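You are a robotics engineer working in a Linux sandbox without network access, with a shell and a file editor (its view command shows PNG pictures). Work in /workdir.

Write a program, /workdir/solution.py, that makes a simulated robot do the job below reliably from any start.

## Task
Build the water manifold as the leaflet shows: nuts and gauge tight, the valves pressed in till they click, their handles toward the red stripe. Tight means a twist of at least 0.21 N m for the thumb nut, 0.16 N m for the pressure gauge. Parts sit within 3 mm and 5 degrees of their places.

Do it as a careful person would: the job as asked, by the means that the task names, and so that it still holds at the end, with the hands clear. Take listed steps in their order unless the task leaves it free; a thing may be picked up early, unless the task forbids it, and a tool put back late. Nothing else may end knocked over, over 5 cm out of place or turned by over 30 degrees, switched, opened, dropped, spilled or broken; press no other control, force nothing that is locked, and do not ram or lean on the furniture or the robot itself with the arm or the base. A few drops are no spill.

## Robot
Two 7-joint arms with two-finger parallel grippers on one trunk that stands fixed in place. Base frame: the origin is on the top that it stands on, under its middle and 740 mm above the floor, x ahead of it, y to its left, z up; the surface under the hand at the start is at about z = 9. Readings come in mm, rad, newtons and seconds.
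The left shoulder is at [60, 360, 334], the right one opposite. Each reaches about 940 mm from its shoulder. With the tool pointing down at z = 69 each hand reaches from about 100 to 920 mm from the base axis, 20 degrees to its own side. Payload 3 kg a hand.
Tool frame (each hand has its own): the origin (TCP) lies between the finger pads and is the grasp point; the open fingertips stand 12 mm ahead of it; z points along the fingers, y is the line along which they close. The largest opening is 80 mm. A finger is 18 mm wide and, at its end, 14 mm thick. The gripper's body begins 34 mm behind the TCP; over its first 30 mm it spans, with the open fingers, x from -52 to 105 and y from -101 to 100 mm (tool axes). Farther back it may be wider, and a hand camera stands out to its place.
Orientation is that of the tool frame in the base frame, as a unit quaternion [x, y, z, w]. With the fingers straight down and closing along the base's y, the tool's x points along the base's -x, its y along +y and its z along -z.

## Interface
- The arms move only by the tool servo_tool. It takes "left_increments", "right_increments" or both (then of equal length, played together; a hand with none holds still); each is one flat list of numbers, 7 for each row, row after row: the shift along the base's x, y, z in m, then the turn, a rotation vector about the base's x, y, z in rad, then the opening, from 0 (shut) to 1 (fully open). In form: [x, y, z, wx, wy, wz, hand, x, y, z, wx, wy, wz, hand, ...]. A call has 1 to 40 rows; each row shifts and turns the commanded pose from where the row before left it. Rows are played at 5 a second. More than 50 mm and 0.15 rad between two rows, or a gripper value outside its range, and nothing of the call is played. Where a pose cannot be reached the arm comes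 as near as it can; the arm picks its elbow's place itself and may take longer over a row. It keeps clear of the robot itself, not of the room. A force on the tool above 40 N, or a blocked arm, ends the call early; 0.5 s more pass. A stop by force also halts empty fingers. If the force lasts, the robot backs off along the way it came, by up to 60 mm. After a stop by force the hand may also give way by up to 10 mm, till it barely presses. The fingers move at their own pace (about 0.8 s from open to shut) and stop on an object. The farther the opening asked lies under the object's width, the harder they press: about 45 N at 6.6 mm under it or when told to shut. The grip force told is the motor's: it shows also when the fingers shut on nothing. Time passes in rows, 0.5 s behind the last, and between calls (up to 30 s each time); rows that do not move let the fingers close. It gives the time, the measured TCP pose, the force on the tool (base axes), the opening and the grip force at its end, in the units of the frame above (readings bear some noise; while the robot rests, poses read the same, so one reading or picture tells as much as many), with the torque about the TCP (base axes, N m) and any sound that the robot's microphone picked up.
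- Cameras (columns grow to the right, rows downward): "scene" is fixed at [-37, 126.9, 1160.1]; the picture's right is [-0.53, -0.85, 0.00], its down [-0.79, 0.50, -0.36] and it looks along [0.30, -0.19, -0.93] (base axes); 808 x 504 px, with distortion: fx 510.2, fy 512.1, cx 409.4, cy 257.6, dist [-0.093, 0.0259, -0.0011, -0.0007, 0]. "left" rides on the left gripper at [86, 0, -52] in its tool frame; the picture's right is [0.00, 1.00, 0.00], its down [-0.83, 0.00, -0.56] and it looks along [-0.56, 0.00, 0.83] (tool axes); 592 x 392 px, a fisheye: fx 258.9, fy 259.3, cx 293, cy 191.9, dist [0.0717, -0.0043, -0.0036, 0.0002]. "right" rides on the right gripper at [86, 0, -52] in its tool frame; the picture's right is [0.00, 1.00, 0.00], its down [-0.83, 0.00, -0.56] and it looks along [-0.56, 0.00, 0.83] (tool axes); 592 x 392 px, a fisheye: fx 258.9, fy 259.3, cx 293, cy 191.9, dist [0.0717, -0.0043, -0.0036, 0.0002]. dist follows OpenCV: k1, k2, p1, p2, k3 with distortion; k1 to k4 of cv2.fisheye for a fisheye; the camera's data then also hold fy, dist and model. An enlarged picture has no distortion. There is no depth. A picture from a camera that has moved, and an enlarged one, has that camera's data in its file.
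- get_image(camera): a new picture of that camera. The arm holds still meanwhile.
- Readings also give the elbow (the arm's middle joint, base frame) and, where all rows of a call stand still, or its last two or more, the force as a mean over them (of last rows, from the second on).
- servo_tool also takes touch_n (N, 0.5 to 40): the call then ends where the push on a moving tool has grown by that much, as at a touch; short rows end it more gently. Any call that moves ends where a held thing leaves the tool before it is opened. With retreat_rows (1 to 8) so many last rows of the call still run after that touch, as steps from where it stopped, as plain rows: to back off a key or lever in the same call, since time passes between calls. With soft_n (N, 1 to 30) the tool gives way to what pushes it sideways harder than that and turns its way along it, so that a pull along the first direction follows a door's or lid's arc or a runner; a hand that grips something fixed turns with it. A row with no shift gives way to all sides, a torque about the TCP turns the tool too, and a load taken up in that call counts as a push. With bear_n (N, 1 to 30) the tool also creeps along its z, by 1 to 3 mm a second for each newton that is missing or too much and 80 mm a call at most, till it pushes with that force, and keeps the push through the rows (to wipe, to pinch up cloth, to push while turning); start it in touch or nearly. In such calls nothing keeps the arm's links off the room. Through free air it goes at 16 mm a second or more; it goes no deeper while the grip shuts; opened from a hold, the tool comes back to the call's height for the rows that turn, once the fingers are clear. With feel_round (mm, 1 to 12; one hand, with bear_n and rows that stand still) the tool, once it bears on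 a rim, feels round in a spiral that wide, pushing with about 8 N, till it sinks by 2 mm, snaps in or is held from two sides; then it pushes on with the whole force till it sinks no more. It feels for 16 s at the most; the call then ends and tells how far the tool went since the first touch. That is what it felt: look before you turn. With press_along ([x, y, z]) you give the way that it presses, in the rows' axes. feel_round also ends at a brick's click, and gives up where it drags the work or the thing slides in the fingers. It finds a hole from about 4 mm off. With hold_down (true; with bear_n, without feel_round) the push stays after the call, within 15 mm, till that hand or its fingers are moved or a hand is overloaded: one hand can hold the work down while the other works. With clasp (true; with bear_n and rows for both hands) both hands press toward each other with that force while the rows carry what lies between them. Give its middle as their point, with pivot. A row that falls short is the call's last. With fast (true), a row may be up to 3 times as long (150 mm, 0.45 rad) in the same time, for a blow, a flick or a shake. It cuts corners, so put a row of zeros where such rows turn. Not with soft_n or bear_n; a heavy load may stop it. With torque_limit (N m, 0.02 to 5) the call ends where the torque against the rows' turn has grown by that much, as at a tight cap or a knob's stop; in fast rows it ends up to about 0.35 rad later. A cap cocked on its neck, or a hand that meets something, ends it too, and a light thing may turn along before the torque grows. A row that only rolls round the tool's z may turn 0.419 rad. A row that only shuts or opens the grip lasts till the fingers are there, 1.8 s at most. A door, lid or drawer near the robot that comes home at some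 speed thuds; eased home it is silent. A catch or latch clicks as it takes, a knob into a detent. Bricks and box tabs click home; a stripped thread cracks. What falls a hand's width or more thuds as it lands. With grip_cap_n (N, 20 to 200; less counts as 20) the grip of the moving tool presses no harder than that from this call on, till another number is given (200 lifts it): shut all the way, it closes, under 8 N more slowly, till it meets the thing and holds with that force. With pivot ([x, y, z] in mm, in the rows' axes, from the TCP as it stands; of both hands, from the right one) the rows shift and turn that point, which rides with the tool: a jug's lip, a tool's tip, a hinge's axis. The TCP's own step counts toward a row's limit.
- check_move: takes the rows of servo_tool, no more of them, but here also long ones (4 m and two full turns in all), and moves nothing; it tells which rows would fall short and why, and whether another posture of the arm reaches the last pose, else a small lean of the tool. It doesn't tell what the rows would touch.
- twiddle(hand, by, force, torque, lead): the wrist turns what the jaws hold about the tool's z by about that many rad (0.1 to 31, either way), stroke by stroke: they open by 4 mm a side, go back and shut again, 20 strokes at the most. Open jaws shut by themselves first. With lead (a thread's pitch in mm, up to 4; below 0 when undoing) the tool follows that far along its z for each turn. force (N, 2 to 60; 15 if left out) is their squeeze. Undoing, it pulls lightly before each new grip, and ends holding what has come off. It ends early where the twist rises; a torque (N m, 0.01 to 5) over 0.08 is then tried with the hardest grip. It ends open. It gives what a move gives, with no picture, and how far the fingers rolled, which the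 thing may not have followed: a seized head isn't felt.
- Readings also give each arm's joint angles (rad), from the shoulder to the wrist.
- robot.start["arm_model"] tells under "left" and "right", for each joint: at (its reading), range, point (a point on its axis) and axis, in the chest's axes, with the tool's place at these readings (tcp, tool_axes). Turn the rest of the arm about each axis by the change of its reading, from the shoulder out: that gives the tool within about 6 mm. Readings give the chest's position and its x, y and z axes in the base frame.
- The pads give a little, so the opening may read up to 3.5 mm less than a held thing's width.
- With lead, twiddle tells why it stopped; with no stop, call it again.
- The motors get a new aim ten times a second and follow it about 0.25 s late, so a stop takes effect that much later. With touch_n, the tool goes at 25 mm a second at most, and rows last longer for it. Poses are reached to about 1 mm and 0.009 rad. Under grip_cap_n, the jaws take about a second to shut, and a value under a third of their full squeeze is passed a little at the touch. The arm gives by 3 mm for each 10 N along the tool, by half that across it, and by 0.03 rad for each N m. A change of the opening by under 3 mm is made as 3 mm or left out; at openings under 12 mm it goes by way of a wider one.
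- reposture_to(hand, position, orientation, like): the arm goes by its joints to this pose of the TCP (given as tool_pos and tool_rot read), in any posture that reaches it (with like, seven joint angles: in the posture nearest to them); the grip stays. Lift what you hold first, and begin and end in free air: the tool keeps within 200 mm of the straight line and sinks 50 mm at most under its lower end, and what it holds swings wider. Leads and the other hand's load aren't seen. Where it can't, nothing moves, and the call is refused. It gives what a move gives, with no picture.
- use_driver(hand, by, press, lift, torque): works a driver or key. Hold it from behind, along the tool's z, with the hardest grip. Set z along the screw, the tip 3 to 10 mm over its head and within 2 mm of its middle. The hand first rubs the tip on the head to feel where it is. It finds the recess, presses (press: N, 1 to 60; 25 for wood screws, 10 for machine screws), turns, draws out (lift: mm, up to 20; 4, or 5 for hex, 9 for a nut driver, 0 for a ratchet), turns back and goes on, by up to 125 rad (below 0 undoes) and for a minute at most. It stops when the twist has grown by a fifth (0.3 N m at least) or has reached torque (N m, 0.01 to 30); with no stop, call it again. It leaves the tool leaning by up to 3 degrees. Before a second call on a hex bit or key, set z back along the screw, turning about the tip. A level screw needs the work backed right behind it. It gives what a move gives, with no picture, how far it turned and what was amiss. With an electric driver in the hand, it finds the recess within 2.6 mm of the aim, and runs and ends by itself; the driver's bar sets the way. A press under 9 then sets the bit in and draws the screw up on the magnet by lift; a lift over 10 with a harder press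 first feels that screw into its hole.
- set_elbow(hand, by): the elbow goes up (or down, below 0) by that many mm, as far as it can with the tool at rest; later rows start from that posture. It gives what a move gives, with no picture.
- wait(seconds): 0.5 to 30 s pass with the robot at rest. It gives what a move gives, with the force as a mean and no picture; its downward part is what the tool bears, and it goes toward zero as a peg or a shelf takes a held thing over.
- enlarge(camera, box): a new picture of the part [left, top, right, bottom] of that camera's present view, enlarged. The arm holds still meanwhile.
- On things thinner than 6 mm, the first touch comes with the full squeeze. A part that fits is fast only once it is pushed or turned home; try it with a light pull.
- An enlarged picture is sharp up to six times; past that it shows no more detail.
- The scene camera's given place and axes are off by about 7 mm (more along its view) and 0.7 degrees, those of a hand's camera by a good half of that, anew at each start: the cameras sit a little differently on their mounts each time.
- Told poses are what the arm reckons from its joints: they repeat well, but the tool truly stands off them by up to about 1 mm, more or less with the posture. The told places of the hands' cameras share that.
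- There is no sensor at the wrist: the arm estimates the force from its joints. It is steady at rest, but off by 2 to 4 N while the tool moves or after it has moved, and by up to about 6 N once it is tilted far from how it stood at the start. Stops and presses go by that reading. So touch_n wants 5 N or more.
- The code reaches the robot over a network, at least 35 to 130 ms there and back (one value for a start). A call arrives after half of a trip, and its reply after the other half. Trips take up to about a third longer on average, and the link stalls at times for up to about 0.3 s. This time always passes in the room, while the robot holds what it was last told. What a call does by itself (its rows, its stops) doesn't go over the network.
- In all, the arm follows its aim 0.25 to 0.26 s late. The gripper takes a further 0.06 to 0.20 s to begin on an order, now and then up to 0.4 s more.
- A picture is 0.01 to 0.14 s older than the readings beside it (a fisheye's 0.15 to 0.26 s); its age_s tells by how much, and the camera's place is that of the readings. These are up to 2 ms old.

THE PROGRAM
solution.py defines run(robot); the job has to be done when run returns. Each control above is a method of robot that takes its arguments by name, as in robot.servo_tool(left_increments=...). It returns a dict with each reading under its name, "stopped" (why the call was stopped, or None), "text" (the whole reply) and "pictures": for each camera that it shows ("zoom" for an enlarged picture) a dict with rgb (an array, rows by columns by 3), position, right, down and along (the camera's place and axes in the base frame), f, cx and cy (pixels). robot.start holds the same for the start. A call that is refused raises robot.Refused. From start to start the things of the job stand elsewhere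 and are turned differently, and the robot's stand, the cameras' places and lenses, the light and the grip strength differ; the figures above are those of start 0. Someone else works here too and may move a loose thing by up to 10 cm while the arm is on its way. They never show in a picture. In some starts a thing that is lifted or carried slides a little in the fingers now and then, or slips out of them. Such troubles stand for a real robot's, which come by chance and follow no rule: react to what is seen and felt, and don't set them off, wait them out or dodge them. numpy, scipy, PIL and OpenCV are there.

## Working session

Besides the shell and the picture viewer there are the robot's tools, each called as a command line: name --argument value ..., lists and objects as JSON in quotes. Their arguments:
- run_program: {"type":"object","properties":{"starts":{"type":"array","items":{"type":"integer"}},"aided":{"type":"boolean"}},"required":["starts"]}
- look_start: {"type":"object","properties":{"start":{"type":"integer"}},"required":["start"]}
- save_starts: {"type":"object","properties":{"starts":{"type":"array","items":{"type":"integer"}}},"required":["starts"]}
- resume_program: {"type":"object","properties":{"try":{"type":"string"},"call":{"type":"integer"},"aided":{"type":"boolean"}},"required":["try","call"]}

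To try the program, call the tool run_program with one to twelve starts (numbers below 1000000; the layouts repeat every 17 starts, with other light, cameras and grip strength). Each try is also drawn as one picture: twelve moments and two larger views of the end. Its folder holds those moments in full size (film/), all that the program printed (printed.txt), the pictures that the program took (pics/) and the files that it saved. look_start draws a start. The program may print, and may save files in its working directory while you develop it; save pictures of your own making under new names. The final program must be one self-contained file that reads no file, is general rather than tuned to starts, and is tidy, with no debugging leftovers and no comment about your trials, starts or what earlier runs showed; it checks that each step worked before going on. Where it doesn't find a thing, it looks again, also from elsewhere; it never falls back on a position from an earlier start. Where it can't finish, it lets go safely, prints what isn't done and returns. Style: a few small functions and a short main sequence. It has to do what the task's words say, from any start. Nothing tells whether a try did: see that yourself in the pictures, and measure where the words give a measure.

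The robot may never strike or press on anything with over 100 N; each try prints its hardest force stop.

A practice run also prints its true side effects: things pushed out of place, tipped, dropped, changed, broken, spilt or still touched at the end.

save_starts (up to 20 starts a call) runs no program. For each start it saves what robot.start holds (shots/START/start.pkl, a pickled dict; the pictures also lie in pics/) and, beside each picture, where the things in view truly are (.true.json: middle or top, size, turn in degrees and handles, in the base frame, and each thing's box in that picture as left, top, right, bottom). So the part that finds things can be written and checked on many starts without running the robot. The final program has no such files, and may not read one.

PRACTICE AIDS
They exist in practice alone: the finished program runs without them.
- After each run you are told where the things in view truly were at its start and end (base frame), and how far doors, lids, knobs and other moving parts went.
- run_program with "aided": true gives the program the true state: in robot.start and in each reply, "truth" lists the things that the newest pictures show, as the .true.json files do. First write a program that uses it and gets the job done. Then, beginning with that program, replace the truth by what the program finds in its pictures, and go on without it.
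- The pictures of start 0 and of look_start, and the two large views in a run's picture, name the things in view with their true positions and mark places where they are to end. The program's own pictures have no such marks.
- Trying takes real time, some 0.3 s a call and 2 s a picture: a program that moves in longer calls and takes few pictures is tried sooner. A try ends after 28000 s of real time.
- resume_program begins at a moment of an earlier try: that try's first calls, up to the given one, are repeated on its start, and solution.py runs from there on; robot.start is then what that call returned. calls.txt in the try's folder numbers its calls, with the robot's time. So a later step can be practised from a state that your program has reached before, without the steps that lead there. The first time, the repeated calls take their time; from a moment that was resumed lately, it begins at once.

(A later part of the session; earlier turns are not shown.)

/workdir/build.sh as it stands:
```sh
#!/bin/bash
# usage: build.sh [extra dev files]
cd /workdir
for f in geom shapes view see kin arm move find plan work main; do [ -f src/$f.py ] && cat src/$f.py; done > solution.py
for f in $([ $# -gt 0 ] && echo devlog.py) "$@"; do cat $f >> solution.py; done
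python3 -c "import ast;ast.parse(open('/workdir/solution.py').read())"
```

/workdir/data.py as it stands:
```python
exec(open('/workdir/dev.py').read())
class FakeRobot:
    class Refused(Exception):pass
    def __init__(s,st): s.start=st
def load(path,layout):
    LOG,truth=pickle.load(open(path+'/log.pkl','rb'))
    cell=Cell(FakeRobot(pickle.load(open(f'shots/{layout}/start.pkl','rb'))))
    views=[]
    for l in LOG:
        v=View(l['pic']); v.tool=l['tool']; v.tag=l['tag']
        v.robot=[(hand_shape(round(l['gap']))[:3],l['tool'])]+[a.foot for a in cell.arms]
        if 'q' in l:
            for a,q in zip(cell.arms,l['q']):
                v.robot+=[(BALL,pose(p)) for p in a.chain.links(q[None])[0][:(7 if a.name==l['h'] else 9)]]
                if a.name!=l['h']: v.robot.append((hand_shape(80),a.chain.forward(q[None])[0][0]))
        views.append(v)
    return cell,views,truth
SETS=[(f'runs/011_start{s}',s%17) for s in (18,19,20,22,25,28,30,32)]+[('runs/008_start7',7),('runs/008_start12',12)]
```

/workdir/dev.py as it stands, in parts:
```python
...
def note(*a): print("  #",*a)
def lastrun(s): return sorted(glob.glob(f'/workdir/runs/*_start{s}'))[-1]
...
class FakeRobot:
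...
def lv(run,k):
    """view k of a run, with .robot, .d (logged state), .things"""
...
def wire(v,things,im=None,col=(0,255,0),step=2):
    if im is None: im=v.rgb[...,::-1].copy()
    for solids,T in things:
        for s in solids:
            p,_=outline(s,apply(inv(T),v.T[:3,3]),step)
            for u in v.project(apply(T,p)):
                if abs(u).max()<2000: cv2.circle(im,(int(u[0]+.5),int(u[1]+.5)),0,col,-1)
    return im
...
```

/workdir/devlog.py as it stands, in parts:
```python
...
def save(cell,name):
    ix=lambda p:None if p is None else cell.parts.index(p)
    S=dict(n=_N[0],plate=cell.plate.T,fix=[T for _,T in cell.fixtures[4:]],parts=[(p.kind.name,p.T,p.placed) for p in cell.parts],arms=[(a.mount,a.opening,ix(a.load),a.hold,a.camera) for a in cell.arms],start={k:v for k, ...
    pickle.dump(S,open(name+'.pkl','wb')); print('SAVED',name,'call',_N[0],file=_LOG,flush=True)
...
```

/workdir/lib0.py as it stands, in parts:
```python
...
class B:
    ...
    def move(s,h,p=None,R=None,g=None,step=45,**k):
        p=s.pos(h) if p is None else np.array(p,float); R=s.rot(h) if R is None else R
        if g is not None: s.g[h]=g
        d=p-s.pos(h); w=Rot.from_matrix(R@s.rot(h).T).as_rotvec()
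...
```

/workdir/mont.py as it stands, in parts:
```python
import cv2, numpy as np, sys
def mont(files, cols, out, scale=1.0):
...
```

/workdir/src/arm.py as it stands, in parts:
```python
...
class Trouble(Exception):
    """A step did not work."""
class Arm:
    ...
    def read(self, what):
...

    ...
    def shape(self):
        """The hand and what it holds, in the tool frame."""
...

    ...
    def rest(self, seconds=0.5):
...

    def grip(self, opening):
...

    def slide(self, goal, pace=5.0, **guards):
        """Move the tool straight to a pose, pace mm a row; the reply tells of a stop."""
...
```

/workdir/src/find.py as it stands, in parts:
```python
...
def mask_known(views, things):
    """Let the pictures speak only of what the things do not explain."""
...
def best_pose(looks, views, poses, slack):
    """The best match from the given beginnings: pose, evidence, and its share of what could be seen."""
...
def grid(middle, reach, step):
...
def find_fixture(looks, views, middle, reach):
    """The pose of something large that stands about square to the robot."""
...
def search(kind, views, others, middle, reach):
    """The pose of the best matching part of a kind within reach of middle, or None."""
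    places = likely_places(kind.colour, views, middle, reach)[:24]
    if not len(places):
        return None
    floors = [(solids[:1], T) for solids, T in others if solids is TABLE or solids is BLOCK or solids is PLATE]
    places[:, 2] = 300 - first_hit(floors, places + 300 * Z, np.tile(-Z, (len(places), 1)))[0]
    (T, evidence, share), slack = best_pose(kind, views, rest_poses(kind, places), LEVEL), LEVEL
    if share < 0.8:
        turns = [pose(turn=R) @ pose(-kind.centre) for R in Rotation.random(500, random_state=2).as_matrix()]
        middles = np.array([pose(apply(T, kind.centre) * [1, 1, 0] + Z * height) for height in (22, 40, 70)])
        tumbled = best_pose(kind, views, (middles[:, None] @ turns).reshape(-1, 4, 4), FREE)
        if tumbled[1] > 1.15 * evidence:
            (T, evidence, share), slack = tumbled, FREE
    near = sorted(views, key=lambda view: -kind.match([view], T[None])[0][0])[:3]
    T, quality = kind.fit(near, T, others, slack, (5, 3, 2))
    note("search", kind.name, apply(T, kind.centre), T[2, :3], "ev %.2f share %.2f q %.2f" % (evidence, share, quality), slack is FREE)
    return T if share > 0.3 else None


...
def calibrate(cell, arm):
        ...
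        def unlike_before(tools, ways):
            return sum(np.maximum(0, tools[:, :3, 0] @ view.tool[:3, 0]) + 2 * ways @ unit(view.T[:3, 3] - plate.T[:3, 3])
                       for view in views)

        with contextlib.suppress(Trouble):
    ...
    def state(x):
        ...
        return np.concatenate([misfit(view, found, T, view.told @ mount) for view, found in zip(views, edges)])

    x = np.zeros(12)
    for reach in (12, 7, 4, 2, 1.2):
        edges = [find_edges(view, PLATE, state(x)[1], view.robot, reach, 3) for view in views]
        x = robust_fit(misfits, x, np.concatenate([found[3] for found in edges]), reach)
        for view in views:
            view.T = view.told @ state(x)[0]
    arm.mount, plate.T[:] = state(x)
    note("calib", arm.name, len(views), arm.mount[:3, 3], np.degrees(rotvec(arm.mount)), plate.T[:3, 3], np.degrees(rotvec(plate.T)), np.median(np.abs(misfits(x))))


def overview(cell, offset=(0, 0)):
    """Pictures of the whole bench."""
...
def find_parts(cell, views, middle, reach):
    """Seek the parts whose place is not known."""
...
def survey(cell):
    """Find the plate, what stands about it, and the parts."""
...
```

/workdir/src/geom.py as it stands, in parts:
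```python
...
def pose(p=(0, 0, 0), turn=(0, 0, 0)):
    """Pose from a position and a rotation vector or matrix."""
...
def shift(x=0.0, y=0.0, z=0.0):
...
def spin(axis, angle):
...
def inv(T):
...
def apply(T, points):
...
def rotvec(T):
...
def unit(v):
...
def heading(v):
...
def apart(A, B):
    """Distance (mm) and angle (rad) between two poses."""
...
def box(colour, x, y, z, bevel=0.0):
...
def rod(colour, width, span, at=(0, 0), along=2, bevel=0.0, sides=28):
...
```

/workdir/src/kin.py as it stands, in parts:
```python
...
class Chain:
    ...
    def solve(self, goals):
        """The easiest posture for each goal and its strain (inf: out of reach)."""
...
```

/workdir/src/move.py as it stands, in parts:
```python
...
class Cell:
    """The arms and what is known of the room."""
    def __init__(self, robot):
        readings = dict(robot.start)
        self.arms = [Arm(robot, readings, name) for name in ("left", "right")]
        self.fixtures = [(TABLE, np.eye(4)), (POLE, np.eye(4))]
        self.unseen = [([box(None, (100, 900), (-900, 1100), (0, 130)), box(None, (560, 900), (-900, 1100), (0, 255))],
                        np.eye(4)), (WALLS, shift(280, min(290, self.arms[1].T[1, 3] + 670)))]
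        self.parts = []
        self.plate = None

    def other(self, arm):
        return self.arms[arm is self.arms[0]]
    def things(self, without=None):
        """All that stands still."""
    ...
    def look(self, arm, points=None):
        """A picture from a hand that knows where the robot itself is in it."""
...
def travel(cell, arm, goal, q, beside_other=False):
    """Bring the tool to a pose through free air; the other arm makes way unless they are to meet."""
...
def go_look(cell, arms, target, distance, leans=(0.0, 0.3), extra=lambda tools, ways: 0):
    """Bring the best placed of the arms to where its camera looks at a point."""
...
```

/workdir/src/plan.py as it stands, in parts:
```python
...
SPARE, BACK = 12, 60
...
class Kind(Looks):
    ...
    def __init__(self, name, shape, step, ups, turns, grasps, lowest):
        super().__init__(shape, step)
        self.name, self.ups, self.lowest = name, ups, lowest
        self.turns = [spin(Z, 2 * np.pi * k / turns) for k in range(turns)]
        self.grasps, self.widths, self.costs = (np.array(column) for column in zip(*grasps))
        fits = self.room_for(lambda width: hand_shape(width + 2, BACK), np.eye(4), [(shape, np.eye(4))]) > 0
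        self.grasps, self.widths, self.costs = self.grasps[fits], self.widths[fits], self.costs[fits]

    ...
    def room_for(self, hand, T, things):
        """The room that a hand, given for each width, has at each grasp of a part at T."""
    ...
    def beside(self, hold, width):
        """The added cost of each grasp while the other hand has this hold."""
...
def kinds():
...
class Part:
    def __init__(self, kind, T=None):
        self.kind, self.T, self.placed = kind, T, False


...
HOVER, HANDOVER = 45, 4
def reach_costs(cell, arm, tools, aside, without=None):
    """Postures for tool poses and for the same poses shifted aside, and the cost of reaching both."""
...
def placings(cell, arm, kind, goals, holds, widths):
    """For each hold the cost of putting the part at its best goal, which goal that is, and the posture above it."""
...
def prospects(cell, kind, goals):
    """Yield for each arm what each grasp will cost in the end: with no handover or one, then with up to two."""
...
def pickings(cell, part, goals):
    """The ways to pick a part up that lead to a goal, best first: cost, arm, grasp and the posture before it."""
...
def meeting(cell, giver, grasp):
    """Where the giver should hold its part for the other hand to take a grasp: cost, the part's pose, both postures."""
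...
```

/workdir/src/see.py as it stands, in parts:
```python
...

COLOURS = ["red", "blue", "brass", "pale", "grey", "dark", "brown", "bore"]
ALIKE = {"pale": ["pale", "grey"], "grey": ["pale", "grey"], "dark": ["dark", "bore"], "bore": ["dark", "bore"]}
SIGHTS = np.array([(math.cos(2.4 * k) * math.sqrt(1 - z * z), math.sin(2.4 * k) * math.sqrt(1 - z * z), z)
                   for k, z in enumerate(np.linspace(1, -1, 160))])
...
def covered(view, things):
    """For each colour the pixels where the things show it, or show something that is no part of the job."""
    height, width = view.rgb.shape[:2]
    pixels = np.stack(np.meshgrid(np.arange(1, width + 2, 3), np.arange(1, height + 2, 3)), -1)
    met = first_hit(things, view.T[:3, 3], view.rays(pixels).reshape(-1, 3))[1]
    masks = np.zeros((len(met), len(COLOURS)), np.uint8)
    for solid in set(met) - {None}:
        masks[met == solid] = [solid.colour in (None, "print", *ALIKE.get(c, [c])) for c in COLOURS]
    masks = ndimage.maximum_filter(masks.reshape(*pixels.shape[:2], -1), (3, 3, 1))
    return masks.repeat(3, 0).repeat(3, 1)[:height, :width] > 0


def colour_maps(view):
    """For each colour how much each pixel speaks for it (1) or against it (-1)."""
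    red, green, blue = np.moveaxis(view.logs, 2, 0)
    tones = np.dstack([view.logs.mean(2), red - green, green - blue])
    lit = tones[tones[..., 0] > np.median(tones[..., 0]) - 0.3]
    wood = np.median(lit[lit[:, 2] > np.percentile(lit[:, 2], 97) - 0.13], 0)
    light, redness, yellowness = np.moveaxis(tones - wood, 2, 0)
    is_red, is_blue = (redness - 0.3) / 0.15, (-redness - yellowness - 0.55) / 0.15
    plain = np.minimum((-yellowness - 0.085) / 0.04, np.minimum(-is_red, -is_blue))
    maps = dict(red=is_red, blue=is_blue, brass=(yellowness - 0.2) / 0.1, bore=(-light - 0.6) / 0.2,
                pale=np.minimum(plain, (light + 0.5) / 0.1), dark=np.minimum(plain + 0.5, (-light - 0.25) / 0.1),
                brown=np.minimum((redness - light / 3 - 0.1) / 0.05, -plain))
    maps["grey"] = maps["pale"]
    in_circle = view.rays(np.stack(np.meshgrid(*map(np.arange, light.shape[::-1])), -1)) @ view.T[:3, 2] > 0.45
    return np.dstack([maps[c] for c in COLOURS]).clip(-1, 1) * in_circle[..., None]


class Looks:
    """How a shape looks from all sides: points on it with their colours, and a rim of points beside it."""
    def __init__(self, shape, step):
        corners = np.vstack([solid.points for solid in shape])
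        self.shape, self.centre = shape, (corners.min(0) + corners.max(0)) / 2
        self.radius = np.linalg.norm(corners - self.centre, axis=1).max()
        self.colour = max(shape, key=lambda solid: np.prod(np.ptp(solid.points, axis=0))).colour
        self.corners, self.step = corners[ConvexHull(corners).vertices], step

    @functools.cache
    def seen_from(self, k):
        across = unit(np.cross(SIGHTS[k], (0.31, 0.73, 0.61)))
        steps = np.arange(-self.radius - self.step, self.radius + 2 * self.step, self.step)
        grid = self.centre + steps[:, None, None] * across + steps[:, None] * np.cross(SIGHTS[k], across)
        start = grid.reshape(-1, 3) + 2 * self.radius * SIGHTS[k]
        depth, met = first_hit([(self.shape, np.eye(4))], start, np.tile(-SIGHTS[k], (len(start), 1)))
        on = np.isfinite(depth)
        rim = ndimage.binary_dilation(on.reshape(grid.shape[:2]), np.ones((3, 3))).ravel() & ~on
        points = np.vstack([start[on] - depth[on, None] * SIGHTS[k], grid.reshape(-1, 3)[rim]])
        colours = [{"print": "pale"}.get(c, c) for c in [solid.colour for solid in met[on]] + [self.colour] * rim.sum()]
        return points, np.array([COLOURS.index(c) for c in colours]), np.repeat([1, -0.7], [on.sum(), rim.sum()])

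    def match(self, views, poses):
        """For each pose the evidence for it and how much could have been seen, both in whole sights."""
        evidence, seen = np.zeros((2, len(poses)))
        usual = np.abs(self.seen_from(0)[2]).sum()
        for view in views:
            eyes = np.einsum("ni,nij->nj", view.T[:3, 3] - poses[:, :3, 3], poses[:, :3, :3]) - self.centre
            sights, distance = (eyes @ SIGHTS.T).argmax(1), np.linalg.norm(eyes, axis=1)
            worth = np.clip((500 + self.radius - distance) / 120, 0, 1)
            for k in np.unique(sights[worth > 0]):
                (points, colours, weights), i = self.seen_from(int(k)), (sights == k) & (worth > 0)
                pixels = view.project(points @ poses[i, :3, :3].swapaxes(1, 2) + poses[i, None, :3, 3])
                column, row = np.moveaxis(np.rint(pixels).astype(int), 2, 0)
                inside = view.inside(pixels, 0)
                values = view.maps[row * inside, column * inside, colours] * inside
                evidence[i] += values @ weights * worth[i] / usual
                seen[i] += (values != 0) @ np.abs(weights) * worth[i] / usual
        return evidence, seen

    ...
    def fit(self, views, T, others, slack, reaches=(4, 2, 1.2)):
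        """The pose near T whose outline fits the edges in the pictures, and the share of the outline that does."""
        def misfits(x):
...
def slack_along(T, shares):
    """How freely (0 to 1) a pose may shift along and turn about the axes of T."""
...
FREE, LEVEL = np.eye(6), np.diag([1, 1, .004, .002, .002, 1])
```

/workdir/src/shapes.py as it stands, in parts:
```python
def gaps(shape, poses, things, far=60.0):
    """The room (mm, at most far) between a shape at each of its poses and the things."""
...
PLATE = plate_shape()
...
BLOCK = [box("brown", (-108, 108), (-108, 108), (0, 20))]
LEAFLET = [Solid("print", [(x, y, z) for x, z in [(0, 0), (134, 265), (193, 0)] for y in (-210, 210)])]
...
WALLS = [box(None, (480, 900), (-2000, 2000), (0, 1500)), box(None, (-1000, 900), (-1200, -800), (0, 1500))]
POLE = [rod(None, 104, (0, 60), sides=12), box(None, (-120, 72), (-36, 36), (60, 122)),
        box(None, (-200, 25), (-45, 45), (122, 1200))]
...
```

View /tmp/m.png

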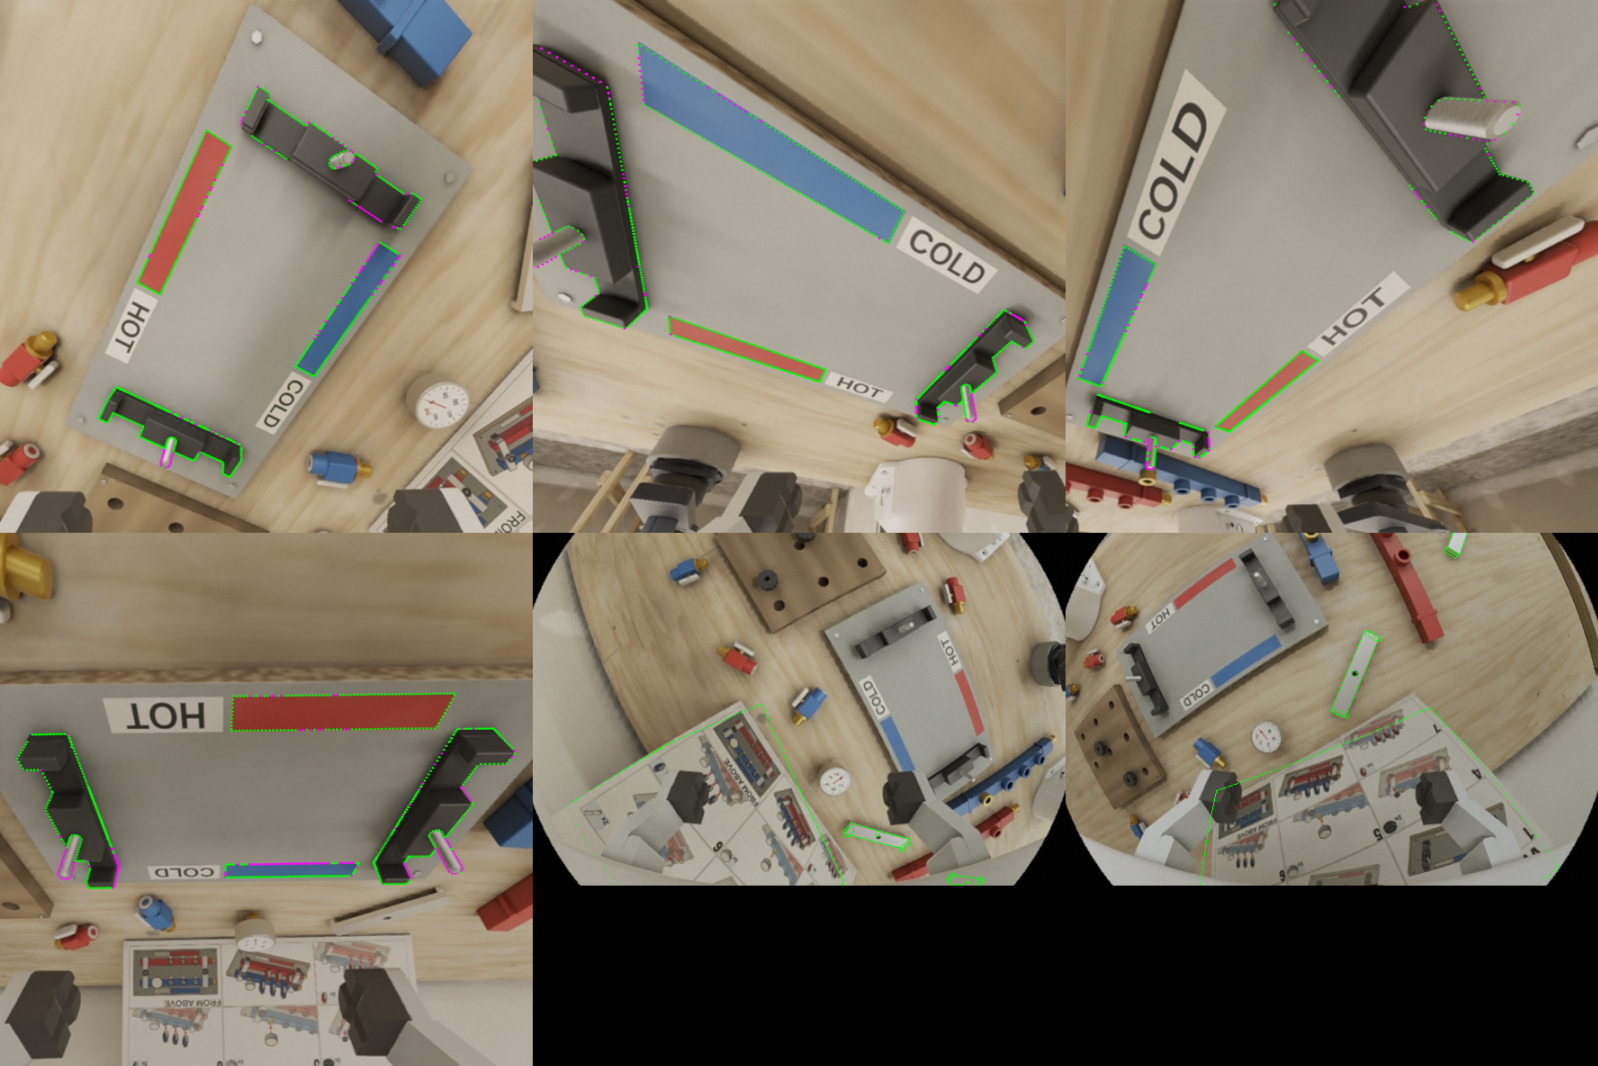

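```bash
cd /workdir && python3 - <<'E'
s=open('src/shapes.py').read()
a=s.index("STRAP = "); b=s.index("NUT = ")
s=s[:a]+'''STRAP = [box("pale", (-67.8, 67.8), (-12, 12), (16.8, 16.9)), box("pale", (-61.8, 61.8), (-12, 12), (8.8, 8.9)),
         box("steel", (-67.8, 67.8), (-12, 12), (8.9, 16.8)), rod("bore", 9.4, (8.75, 16.95)),
         box("steel", (61.8, 67.8), (-12, 12), (0, 8.9)), box("steel", (-67.8, -61.8), (-12, 12), (0, 8.9))]
'''+s[b:]
open('src/shapes.py','w').write(s)
s=open('src/see.py').read()
s=s.replace('''COLOURS = ["red", "blue", "brass", "pale", "grey", "dark", "brown", "bore"]
ALIKE = {"pale": ["pale", "grey"], "grey": ["pale", "grey"], "dark": ["dark", "bore"], "bore": ["dark", "bore"]}
''','''COLOURS = ["red", "blue", "brass", "pale", "dark", "brown", "bore"]
SHOWS_AS = {"grey": "pale", "steel": "pale", "print": "pale"}
''').replace('''[solid.colour in (None, "print", *ALIKE.get(c, [c])) for c in COLOURS]''','''[solid.colour in (None, "print") or SHOWS_AS.get(solid.colour, solid.colour) == c for c in COLOURS]''')
s=s.replace('''    maps["grey"] = maps["pale"]\n''','')
s=s.replace('''        self.colour = max(shape, key=lambda solid: np.prod(np.ptp(solid.points, axis=0))).colour
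''','''        colour = max(shape, key=lambda solid: np.prod(np.ptp(solid.points, axis=0))).colour
        self.colour = SHOWS_AS.get(colour, colour)
''')
s=s.replace('''        colours = [{"print": "pale"}.get(c, c) for c in [solid.colour for solid in met[on]] + [self.colour] * rim.sum()]
        return points, np.array([COLOURS.index(c) for c in colours]), np.repeat([1, -0.7], [on.sum(), rim.sum()])
''','''        colours = [solid.colour for solid in met[on]] + [self.colour] * rim.sum()
        weights = [0.2 if solid.colour == "steel" else 1 for solid in met[on]] + [-0.7] * rim.sum()
        return points, np.array([COLOURS.index(SHOWS_AS.get(c, c)) for c in colours]), np.array(weights)
''')
s=s.replace('''            sights, distance = (eyes @ SIGHTS.T).argmax(1), np.linalg.norm(eyes, axis=1)
            worth = np.clip((500 + self.radius - distance) / 120, 0, 1)
''','''            sights, middles = (eyes @ SIGHTS.T).argmax(1), poses[:, :3, :3] @ self.centre + poses[:, :3, 3]
            worth = np.clip((330 + self.radius ** 2 / 200 - np.linalg.norm((middles - view.T[:3, 3])[:, :2], axis=1)) / 120, 0, 1)
''')
open('src/see.py','w').write(s)
s=open('src/find.py').read()
s=s.replace("if tumbled[1] > 1.15 * evidence:","if tumbled[1] > 1.15 * evidence and gaps(kind.shape, tumbled[0], others) < 3:")
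s=s.replace('''            return sum(np.maximum(0, tools[:, :3, 0] @ view.tool[:3, 0]) + 2 * ways @ unit(view.T[:3, 3] - plate.T[:3, 3])
                       for view in views)
''','''            return 8 * (1 - ways[:, 2]) + sum(2 * np.maximum(0, tools[:, :3, 0] @ view.tool[:3, 0])
                                              + 2 * ways @ unit(view.T[:3, 3] - plate.T[:3, 3]) for view in views)
''').replace('''    arm.mount, plate.T[:] = state(x)
    note("calib", arm.name, len(views), arm.mount[:3, 3], np.degrees(rotvec(arm.mount)), plate.T[:3, 3], np.degrees(rotvec(plate.T)), np.median(np.abs(misfits(x))))
''','''    note("calib", arm.name, len(views), x[:3] / 3, np.degrees(x[3:6] / 1500), state(x)[1][:3, 3], np.median(np.abs(misfits(x))))
    arm.mount, plate.T[:] = state(x)
''')
open('src/find.py','w').write(s)
E
cat > /tmp/a.py <<'E'
exec(open('/workdir/dev.py').read())
r=lastrun(0); S=pickle.load(open(r+'/s0.pkl','rb')); ims=[]
views=[lv(r,k) for k in range(9,17)]; things=views[0].fixed
mask_known(views,things)
L=Looks(LEAFLET,24); T=find_fixture(L,views,apply(S['plate'],(260,0,0)),(100,160)); print(T[:3,3],np.degrees(rotvec(T)),L.match(views,T[None]))
T2,q=L.fit(views,T,things,LEVEL,(10,5,3)); print(T2[:3,3],np.degrees(rotvec(T2)),q)
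Tt=pose((702,-41,0),Z*.017)@shift(-96); print(L.match(views,Tt[None]))
things+=[(LEAFLET,T2),(BLOCK,S['fix'][0])]; mask_known(views,things)
for n in ('strap','strap','gauge'):
    T=search(kinds()[n],views,things,(380,-90,0),(340,720)); things.append((kinds()[n].shape,T)); mask_known(views,things)
for k in (1,2,3,4,5,6):
    v=views[k]; ims.append(wire(v,[(LEAFLET,Tt)],wire(v,[(LEAFLET,T2)]),(255,0,255)))
mont(ims,3,'/tmp/m.png',.9)
E
python3 /tmp/a.py
```

```text
[615.24 -16.89   0.04] [-0.  -0.  -8.7] (array([0.68]), array([1.68]))
[612.15 -23.09   0.05] [-0.   0.  -7.6] 0.15219501648449085
(array([0.54]), array([1.77]))
  # search strap [525.64  97.45   8.41] [-0. -0.  1.] ev 1.41 share 0.77 q 0.72 False
  # search strap [381.25 421.75   8.59] [ 0. -0.  1.] ev 1.34 share 0.72 q 0.61 False
  # search gauge [541.15 -68.93  20.93] [0. 0. 1.] ev 1.45 share 0.66 q 0.48 False
```

View /tmp/m.png

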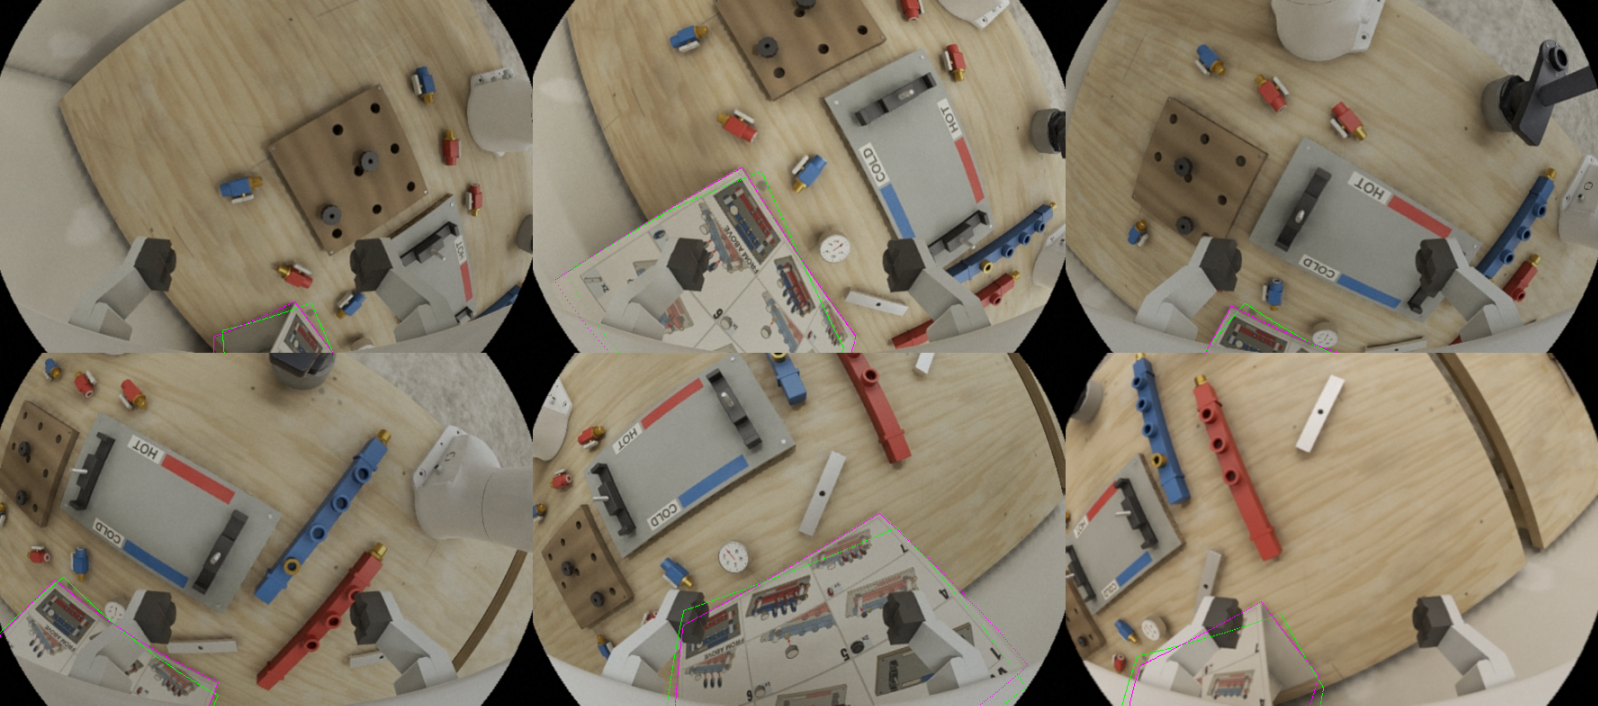

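```bash
cd /workdir && python3 - <<'E'
s=open('src/see.py').read()
s=s.replace('''"brown", "bore"]
SHOWS_AS = {"grey": "pale", "steel": "pale", "print": "pale"}''','''"brown", "bore", "print"]
SHOWS_AS = {"grey": "pale", "steel": "pale"}''')
s=s.replace('''-plain))
    in_circle''','''-plain), print=np.max([plain, is_red, is_blue], 0))
    in_circle''')
s=s.replace('''        rim = ndimage.binary_dilation(on.reshape(grid.shape[:2]), np.ones((3, 3))).ravel() & ~on
        points = np.vstack([start[on] - depth[on, None] * SIGHTS[k], grid.reshape(-1, 3)[rim]])
''','''        depth = ndimage.minimum_filter(depth.reshape(grid.shape[:2]), 3).ravel().clip(np.where(on, depth, 0))
        rim = np.isfinite(depth) & ~on
        points = np.vstack([start[i] - depth[i, None] * SIGHTS[k] for i in (on, rim)])
''')
s=s.replace('''[solid.colour in (None, "print") or SHOWS_AS.get(solid.colour, solid.colour) == c for c in COLOURS]''','''[solid.colour in (None, "print") or c in (SHOWS_AS.get(solid.colour, solid.colour), "print")
                               for c in COLOURS]''')
s=s.replace('''        masks[met == solid] = [solid.colour in (None, "print") or c in (SHOWS_AS.get(solid.colour, solid.colour), "print")
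                               for c in COLOURS]''','''        colour = SHOWS_AS.get(solid.colour, solid.colour)
        masks[met == solid] = [colour in (None, "print", c) or (c == "print" and colour != "wood") for c in COLOURS]''')
open('src/see.py','w').write(s)
E
python3 /tmp/a.py; cat > /tmp/b.py <<'E'
exec(open('/workdir/data.py').read())
for S in SETS[:8]:
    cell,views,truth=load(*S); P,B,_=pickle.load(open(f'/tmp/fix{S[1]}.pkl','rb'))
    things=[(POLE,np.eye(4)),(PLATE,P),(WALLS,P)]; mask_known(views,things)
    L=Looks(LEAFLET,16); T=find_fixture(L,views,apply(P,(260,0,0)),(100,160)); T2,q=L.fit(views,T,things,LEVEL,(10,5,3))
    lf=[t for t in truth if 'leaflet' in t['name']][0]
    d=lambda T:'%6.1f %6.1f %5.1f'%(*T[:2,3],np.degrees(heading(T[:3,0])))
    print(d(T@shift(96)),d(T2@shift(96)),'%.2f'%q,lf['centre'][:2],lf['yaw']+90,L.match(views,T[None]))
E
python3 /tmp/b.py
```

```text
[609.89 -39.7   -0.3 ] [ 0.01 -0.01  1.28] (array([1.04]), array([1.8]))
[606.56 -43.77  -0.15] [-0.01  0.02  1.32] 0.6003934198116995
(array([0.97]), array([1.79]))
  # search strap [381.41 421.71   8.39] [ 0. -0.  1.] ev 1.55 share 0.81 q 0.59 False
  # search strap [525.68  97.43   8.44] [-0. -0.  1.] ev 1.49 share 0.81 q 0.70 False
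  # search gauge [541.71 -67.81  20.98] [-0.  0.  1.] ev 1.60 share 0.73 q 0.38 False
 698.7  405.5   0.4  698.2  404.9   0.5 0.55 [703.0, 399.0] 0.0 (array([1.6]), array([2.49]))
 660.4  -54.8   2.7  658.8  -57.0   2.3 0.42 [658.0, -52.0] 2.0 (array([1.32]), array([2.6]))
 656.0   59.1  -0.2  655.2   58.4   0.8 0.41 [656.0, 58.0] 0.0 (array([1.64]), array([2.52]))
 702.8 -266.1  -0.3  704.8 -262.1  -1.7 0.54 [698.0, -263.0] -2.0 (array([1.31]), array([2.31]))
 665.9 -108.6  13.0  663.1 -107.6  11.5 0.51 [661.0, -108.0] 11.0 (array([1.6]), array([2.71]))
 674.6  327.7   0.4  670.6  323.1  -1.1 0.47 [672.0, 323.0] -1.0 (array([1.87]), array([3.01]))
 634.7   59.4   0.4  634.0   59.3   0.4 0.53 [635.0, 57.0] 0.0 (array([1.83]), array([2.82]))
 686.1  -73.8  -3.5  687.4  -70.9  -4.0 0.45 [687.0, -71.0] -4.0 (array([1.04]), array([2.66]))
```

```bash
cd /workdir && cat > src/work.py <<'E'


# ---------------------------------------------------------------- taking parts

HELD = [1, .02, 1, .03, 1, .03]


def inspect(cell, part):
    """Look at a part from two sides and learn how it, and what lies about it, stands now."""
    middle, views = apply(part.T, part.kind.centre), []

    def from_aside(_, ways):
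        return 6 * (1 - ways[:, 2]) + sum(25 * np.maximum(0, ways @ unit(view.T[:3, 3] - middle) - 0.8) for view in views)

    for _ in range(2):
        views.append(cell.look(go_look(cell, cell.arms, middle, 210 + part.kind.radius / 2, (0.1, 0.4, 0.65), from_aside)))
    for other in cell.parts:
        if other.T is not None and not other.placed and np.linalg.norm(other.T[:3, 3] - middle) < 150 + other.kind.radius:
            mask_known(views, cell.things(other))
            evidence, seen = other.kind.match(views, other.T[None])
            note("check", other.kind.name, evidence, seen)
            if other is part or evidence < 0.2 * seen - 0.05:
                other.T = None
    find_parts(cell, views, middle, (140, 140))
    if part.T is None or np.linalg.norm(apply(part.T, part.kind.centre) - middle) > 40:
        raise Trouble(f"the {part.kind.name} has been moved")


def close_up(cell, arm, kind, T):
    return cell.look(arm, apply(T, kind.corners))


def grasp(cell, arm, part, k):
    """From before a grasp: go in, close the fingers and see that they hold the part."""
    before, goal, width = arm.T, part.T @ part.kind.grasps[k], part.kind.widths[k]
    arm.slide(goal @ shift(z=-BACK / 2), 10)
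    arm.slide(goal, touch_n=8)
    if apart(arm.T, goal)[0] < 3.5:
        arm.grip(0)
        if -4.5 < arm.gap - width < 4:
            arm.load, arm.hold, arm.width = part, inv(part.T) @ arm.T, arm.gap
            return
        arm.grip(min(80, width + SPARE))
    arm.slide(before, touch_n=15)
    raise Trouble(f"the {part.kind.name} was not where the fingers went")


def measure_hold(cell, arm):
    """See how the part lies between the fingers."""
    kind, slack = arm.load.kind, slack_along(arm.T, HELD)
    arm.rest()
    view, thought = cell.look(arm), arm.T @ inv(arm.hold)
    mask_known([view], [])
    T, _, share = best_pose(kind, [view], np.array([thought] * 4), slack)
    T2, quality = kind.fit([view, close_up(cell, arm, kind, T)], T, [], slack, (3, 2, 1.2))
    note("hold", (inv(arm.T) @ thought)[:3, 3], (inv(thought) @ T)[:3, 3], np.degrees(rotvec(inv(thought) @ T)), (inv(thought) @ T2)[:3, 3], np.degrees(rotvec(inv(thought) @ T2)), "share %.2f q %.2f" % (share, quality))
    arm.hold = inv(T2) @ arm.T


def pick_up(cell, kind, goals):
    """Take up a loose part of a kind in a way that leads to one of the goals."""
    loose = [part for part in cell.parts if part.kind is kind and not part.placed]
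    if all(part.T is None for part in loose):
        find_parts(cell, overview(cell, cell.rng.uniform(-70, 70, 2)), apply(cell.plate.T, (40, 0, 0)), (400, 740))
    part = min(loose, key=lambda part: (part.T is None, part.tries))
    if part.T is None:
        raise Trouble(f"no {kind.name} is to be seen")
    part.tries += 1
    inspect(cell, part)
    for cost, arm, k, q in pickings(cell, part, goals)[:6]:
        note("pick", kind.name, arm.name, "%.1f" % cost, kind.widths[k], kind.grasps[k][:3, 3], kind.grasps[k][:3, 2], (part.T @ kind.grasps[k])[:3, 2])
        with contextlib.suppress(Trouble):
            arm.grip(min(80, kind.widths[k] + SPARE))
            travel(cell, arm, part.T @ kind.grasps[k] @ shift(z=-BACK), q)
            break
    else:
        raise Trouble(f"the {kind.name} cannot be reached")
    arm.rest()
    T, quality = kind.fit([close_up(cell, arm, kind, part.T)], part.T, cell.things(part), np.diag([1, 1, .01, .01, .01, 1]))
    note("last look", (inv(part.T) @ T)[:3, 3], np.degrees(rotvec(inv(part.T) @ T)), quality)
    if quality < 0.3:
        raise Trouble(f"the {kind.name} has been moved")
    part.T = T
    grasp(cell, arm, part, k)
    arm.slide(shift(z=BACK) @ arm.T, 8)
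    measure_hold(cell, arm)


def hand_over(cell, giver, goals):
    """Pass the part to the other hand, which takes it by a grasp that leads to a goal."""
    part, taker, options = giver.load, cell.other(giver), []
    kind = part.kind
    costs = next(prospects(cell, kind, goals))[taker] + kind.beside(giver.hold, round(giver.gap) + 1)
    for k in np.argsort(costs)[:3]:
        if np.isfinite(costs[k]):
            cost, *where = meeting(cell, giver, kind.grasps[k])
            options.append((cost + costs[k], k, *where))
    cost, k, T, q_giver, q_taker = min(options, key=lambda option: option[0], default=[np.inf] * 5)
    if cost > 60:
        raise Trouble(f"the {kind.name} cannot be passed to the other hand")
    note("meet", [round(o[0], 1) for o in options], kind.widths[k], kind.grasps[k][:3, 3], kind.grasps[k][:3, 2], T[:3, 3], (T @ giver.hold)[:3, 2], (T @ kind.grasps[k])[:3, 2])
    taker.grip(min(80, kind.widths[k] + SPARE))
    travel(cell, giver, T @ giver.hold, q_giver)
    travel(cell, taker, T @ kind.grasps[k] @ shift(z=-BACK), q_taker, beside_other=True)
    measure_hold(cell, giver)
    T = giver.T @ inv(giver.hold)
    part.T, quality = kind.fit([close_up(cell, taker, kind, T)], T, [], np.eye(6) * 0.03)
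    note("taker sees", (inv(T) @ part.T)[:3, 3], np.degrees(rotvec(inv(T) @ part.T)), quality)
    grasp(cell, taker, part, k)
    let_go(giver)
    measure_hold(cell, taker)


def let_go(arm, spare=SPARE):
    arm.load = None
    arm.grip(min(80, arm.gap + spare))
    arm.slide(arm.T @ shift(z=-BACK), 10)


# ---------------------------------------------------------------- putting parts in


def aim(cell, arm, base, seat):
    """See the held part and its place in the same pictures; the tool's pose with the part seated."""
    kind, T = arm.load.kind, arm.T @ inv(arm.hold)
    arm.rest()
    about = apply(base.T @ seat, list(itertools.product((-35, 35), (-35, 35), (0, 20))))
    views = [cell.look(arm), cell.look(arm, np.vstack([about, apply(T, kind.corners)]))]
    T2, quality = kind.fit(views, T, cell.things(), slack_along(arm.T, HELD) * 0.3, (3, 2, 1.2))
    others = [thing for thing in cell.things() if thing[1] is not base.T] + [(kind.shape, T2)]
    place, fits = base.kind.fit(views, base.T, others, np.diag([.1, .1, .02, .002, .002, .005]), (3, 2, 1.2))
    note("aim", (inv(T) @ T2)[:3, 3], np.degrees(rotvec(inv(T) @ T2)), "q %.2f" % quality, (place @ seat - base.T @ seat)[:3, 3], np.degrees(rotvec(place @ inv(base.T))), "q %.2f" % fits)
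    arm.hold = inv(T2) @ arm.T
    return place @ seat @ arm.hold


def bring_over(cell, arm, base, seat, depth):
    """Bring the held part to just over its place; the tool's pose with the part seated."""
    kind = arm.load.kind
    _, (k,), (q,) = placings(cell, arm, kind, base.T @ seat @ kind.turns, arm.hold[None], [arm.gap])
    travel(cell, arm, shift(z=HOVER) @ base.T @ seat @ kind.turns[k] @ arm.hold, q)
    for height in (depth + 10, depth + 3):
        seated = aim(cell, arm, base, seat @ kind.turns[k])
        arm.slide(shift(z=height) @ seated, 4)
    arm.rest()
    arm.slide(shift(z=depth + 3) @ seated)
    return seated
E
python3 - <<'E'
s=open('/workdir/src/plan.py').read()
s=s.replace("self.kind, self.T, self.placed = kind, T, False","self.kind, self.T, self.placed, self.tries = kind, T, False, 0")
s=s.replace("self.turns = [spin(Z, 2 * np.pi * k / turns) for k in range(turns)]","self.turns = np.array([spin(Z, 2 * np.pi * k / turns) for k in range(turns)])")
open('/workdir/src/plan.py','w').write(s)
s=open('/workdir/src/move.py').read()
s=s.replace("        self.plate = None\n","        self.plate = None\n        self.rng = np.random.default_rng(0)\n")
open('/workdir/src/move.py','w').write(s)
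E
cat > t1.py <<'E'
def fetch(cell,name,base,seat):
    kind=kinds()[name]; goals=base.T@seat@kind.turns
    pick_up(cell,kind,goals)
    for _ in range(3):
        arm=next(a for a in cell.arms if a.load)
        c=placings(cell,arm,kind,goals,arm.hold[None],[arm.gap])[0][0]; note('place cost',c)
        if c<30: return arm
        hand_over(cell,arm,goals)
def lay(cell,arm,seated):
    arm.slide(shift(z=-3)@seated,2,touch_n=8)
    note('left',(arm.T-seated)[:3,3])
    part=arm.load; part.T=arm.T@inv(arm.hold); part.placed=True
    let_go(arm,8); arm.rest()
    T,q=part.kind.fit([cell.look(arm),close_up(cell,arm,part.kind,part.T)],part.T,cell.things(part),np.diag([1,1,.05,.05,.05,1]))
    note('after',(inv(cell.plate.T)@T)[:3,3],np.degrees(rotvec(inv(cell.plate.T)@T)),q); part.T=T
def run(robot):
    cell=Cell(robot); cell.start=robot.start
    survey(cell); save(cell,'s0')
    for name,seat,depth in (('blue bar',shift(45,0,26.2),18),('red bar',shift(-45,0,26.2),18),('strap',shift(0,135,47),24),('strap',shift(0,-135,47),24)):
        arm=fetch(cell,name,cell.plate,seat)
        lay(cell,arm,bring_over(cell,arm,cell.plate,seat,depth)); save(cell,'s%d'%_N[0])
E
./build.sh t1.py; cat > /tmp/a.py <<'E'
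exec(open('/workdir/dev.py').read())
import time
r=lastrun(0); S=pickle.load(open(r+'/s0.pkl','rb'))
cell=Cell(FakeRobot(S['start'])); cell.plate=Part(Looks(PLATE,6),S['plate']); cell.unseen.clear()
cell.fixtures+=[(PLATE,cell.plate.T),(WALLS,cell.plate.T),(BLOCK,S['fix'][0]),(LEAFLET,S['fix'][1])]
cell.parts=[Part(kinds()[n],T) for n,T,_ in S['parts']]
seats={'red bar':shift(-45,0,26.2),'blue bar':shift(45,0,26.2),'strap':shift(0,135,47),'nut':shift(0,135,64),'gauge':shift(45,-83,62),'red valve':pose((-45,36,57),Z*np.pi),'blue valve':pose((45,36,57),Z*np.pi)}
for p in cell.parts:
    t=time.time(); k_=p.kind; goals=cell.plate.T@seats[k_.name]@k_.turns
    o=pickings(cell,p,goals)
    if not o: print(k_.name,'NONE'); continue
    cost,arm,k,q=o[0]; print(k_.name,len(o),arm.name,'%.1f'%cost,k_.widths[k],k_.grasps[k][:3,3],k_.grasps[k][:3,2],(p.T@k_.grasps[k])[:3,2],'%.1fs'%(time.time()-t))
    if 'valve' in k_.name:
        arm.load,arm.hold=p,k_.grasps[k]; taker=cell.other(arm); t=time.time()
        costs=next(prospects(cell,k_,goals))[taker]+k_.beside(arm.hold,int(k_.widths[k]))
        for j in np.argsort(costs)[:2]:
            m=meeting(cell,arm,k_.grasps[j]); print('   ',costs[j].round(1),k_.widths[j],k_.grasps[j][:3,3],k_.grasps[j][:3,2],'meet %.1f'%m[0],m[1][:3,3],(m[1]@arm.hold)[:3,2],(m[1]@k_.grasps[j])[:3,2],'%.1fs'%(time.time()-t))
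        arm.load=None
E
python3 /tmp/a.py
```

```text
red bar 3 right 0.9 29 [ 0.  8. 20.] [ 0.  0. -1.] [-0. -0. -1.] 0.1s
blue bar 4 right 0.4 29 [ 0.  8. 20.] [ 0.  0. -1.] [ 0. -0. -1.] 0.1s
red valve NONE
red valve 1 right 6.2 15 [0.  4.  4.5] [ 0. -1.  0.] [ 0. -0. -1.] 0.3s
    1.1 35 [ 6.  0. 44.] [ 0.  0. -1.] meet 2.6 [394.43  -2.71 136.12] [-0.33  0.8  -0.51] [ 0.26 -0.44 -0.86] 0.4s
    1.5 35 [ 6.  0. 48.] [ 0.  0. -1.] meet 2.6 [394.43  -2.71 136.12] [-0.33  0.8  -0.51] [ 0.26 -0.44 -0.86] 0.6s
red valve NONE
blue valve 2 right 10.6 35 [ 6.  4. 44.] [ 0. -1. -0.] [ 0. -0. -1.] 1.1s
    5.1 15 [ 0.  -0.   0.5] [0. 0. 1.] meet 3.0 [305.21 -61.86 160.32] [-0.3   0.58 -0.76] [-0.16 -0.81 -0.56] 0.4s
    5.1 15 [0.  0.  0.5] [ 0. -0.  1.] meet 3.0 [465.06   1.25 235.48] [ 0.46  0.4  -0.79] [-0.16 -0.84 -0.52] 0.6s
blue valve 1 right 6.1 15 [0.  4.  4.5] [ 0. -1.  0.] [ 0. -0. -1.] 0.3s
    1.1 35 [ 6.  0. 44.] [ 0.  0. -1.] meet 2.6 [394.43  -2.71 136.12] [-0.33  0.8  -0.51] [ 0.26 -0.44 -0.86] 0.4s
    1.5 35 [ 6.  0. 48.] [ 0.  0. -1.] meet 2.6 [394.43  -2.71 136.12] [-0.33  0.8  -0.51] [ 0.26 -0.44 -0.86] 0.6s
blue valve NONE
gauge 14 left 0.3 50 [ 0.  0. 31.] [ 0.  0. -1.] [-0.  0. -1.] 1.1s
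strap NONE
strap 12 left 1.9 24 [ 0.  0. 15.] [ 0.  0. -1.] [ 0. -0. -1.] 0.3s
nut 20 right 1.8 31 [ 0.   0.  15.5] [ 0.  0. -1.] [ 0.  0. -1.] 1.0s
nut 24 right 0.5 31 [ 0.   0.  15.5] [ 0.  0. -1.] [ 0.  0. -1.] 0.8s
```

```bash
cd /workdir && cat > /tmp/b.py <<'E'
exec(open('/tmp/a.py').read().split("for p in cell.parts:")[0])
cell.fixtures[-1]=(LEAFLET,pose((606,-43,0),Z*.02))
for p in cell.parts:
    if 'valve' not in p.kind.name: continue
    kind=p.kind; things=cell.things(p); goals=cell.plate.T@seats[kind.name]@kind.turns
    r0=kind.room_for(open_hand,p.T,[cell.fixtures[0]]); room=kind.room_for(open_hand,p.T,things)
    pr=list(prospects(cell,kind,goals))
    print(kind.name,apply(p.T,kind.centre),p.T[:3,2],'table',(r0>1.5).sum(),'all',(room>1.5).sum())
    for arm in cell.arms:
        ks=np.flatnonzero(room>1.5); tools=p.T@kind.grasps[ks]
        q,c=arm.chain.solve(tools); q2,c2=reach_costs(cell,arm,tools,tools@shift(z=-BACK),p)
        print('   ',arm.name,'ik',np.isfinite(c).sum(),'reach',np.isfinite(c2).sum(),'lvl',[np.isfinite(x[arm][ks]).sum() for x in pr],[(int(kind.widths[k]),round(float(x),1)) for k,x in zip(ks,c2) if x<99])
print([np.isfinite(x[arm]).sum() for x in pr])
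E
python3 /tmp/b.py
```

```text
red valve [ 201.14 -361.12   12.35] [0.38 0.93 0.  ] table 20 all 1
    left ik 1 reach 0 lvl [np.int64(0), np.int64(1)] []
    right ik 0 reach 0 lvl [np.int64(0), np.int64(1)] []
red valve [ 576.23 -315.69   12.32] [-0.48  0.87 -0.  ] table 8 all 2
    left ik 0 reach 0 lvl [np.int64(0), np.int64(2)] []
    right ik 2 reach 2 lvl [np.int64(0), np.int64(2)] [(15, 0.2), (67, 0.1)]
red valve [ 190.5  -231.04   12.18] [-0.32 -0.95 -0.  ] table 8 all 0
    left ik 0 reach 0 lvl [np.int64(0), np.int64(0)] []
    right ik 0 reach 0 lvl [np.int64(0), np.int64(0)] []
blue valve [ 522.17 -194.12   12.2 ] [-0.94 -0.34  0.  ] table 8 all 6
    left ik 6 reach 6 lvl [np.int64(0), np.int64(6)] [(15, 0.4), (67, 0.5), (67, 0.2), (35, 0.3), (35, 0.4), (35, 0.4)]
    right ik 6 reach 6 lvl [np.int64(0), np.int64(6)] [(15, 0.1), (67, 0.1), (67, 0.4), (35, 0.3), (35, 0.1), (35, 0.1)]
blue valve [ 577.52 -492.65   12.22] [ 0.97 -0.26  0.  ] table 8 all 6
    left ik 0 reach 0 lvl [np.int64(1), np.int64(6)] []
    right ik 6 reach 6 lvl [np.int64(1), np.int64(6)] [(15, 0.1), (15, 0.3), (35, 0.1), (35, 0.3), (35, 0.1), (35, 0.3)]
blue valve [ 209.57 -490.23   12.17] [-0.28 -0.96 -0.  ] table 8 all 6
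    left ik 0 reach 0 lvl [np.int64(0), np.int64(6)] []
    right ik 0 reach 0 lvl [np.int64(0), np.int64(6)] []
[np.int64(83), np.int64(272)]
```

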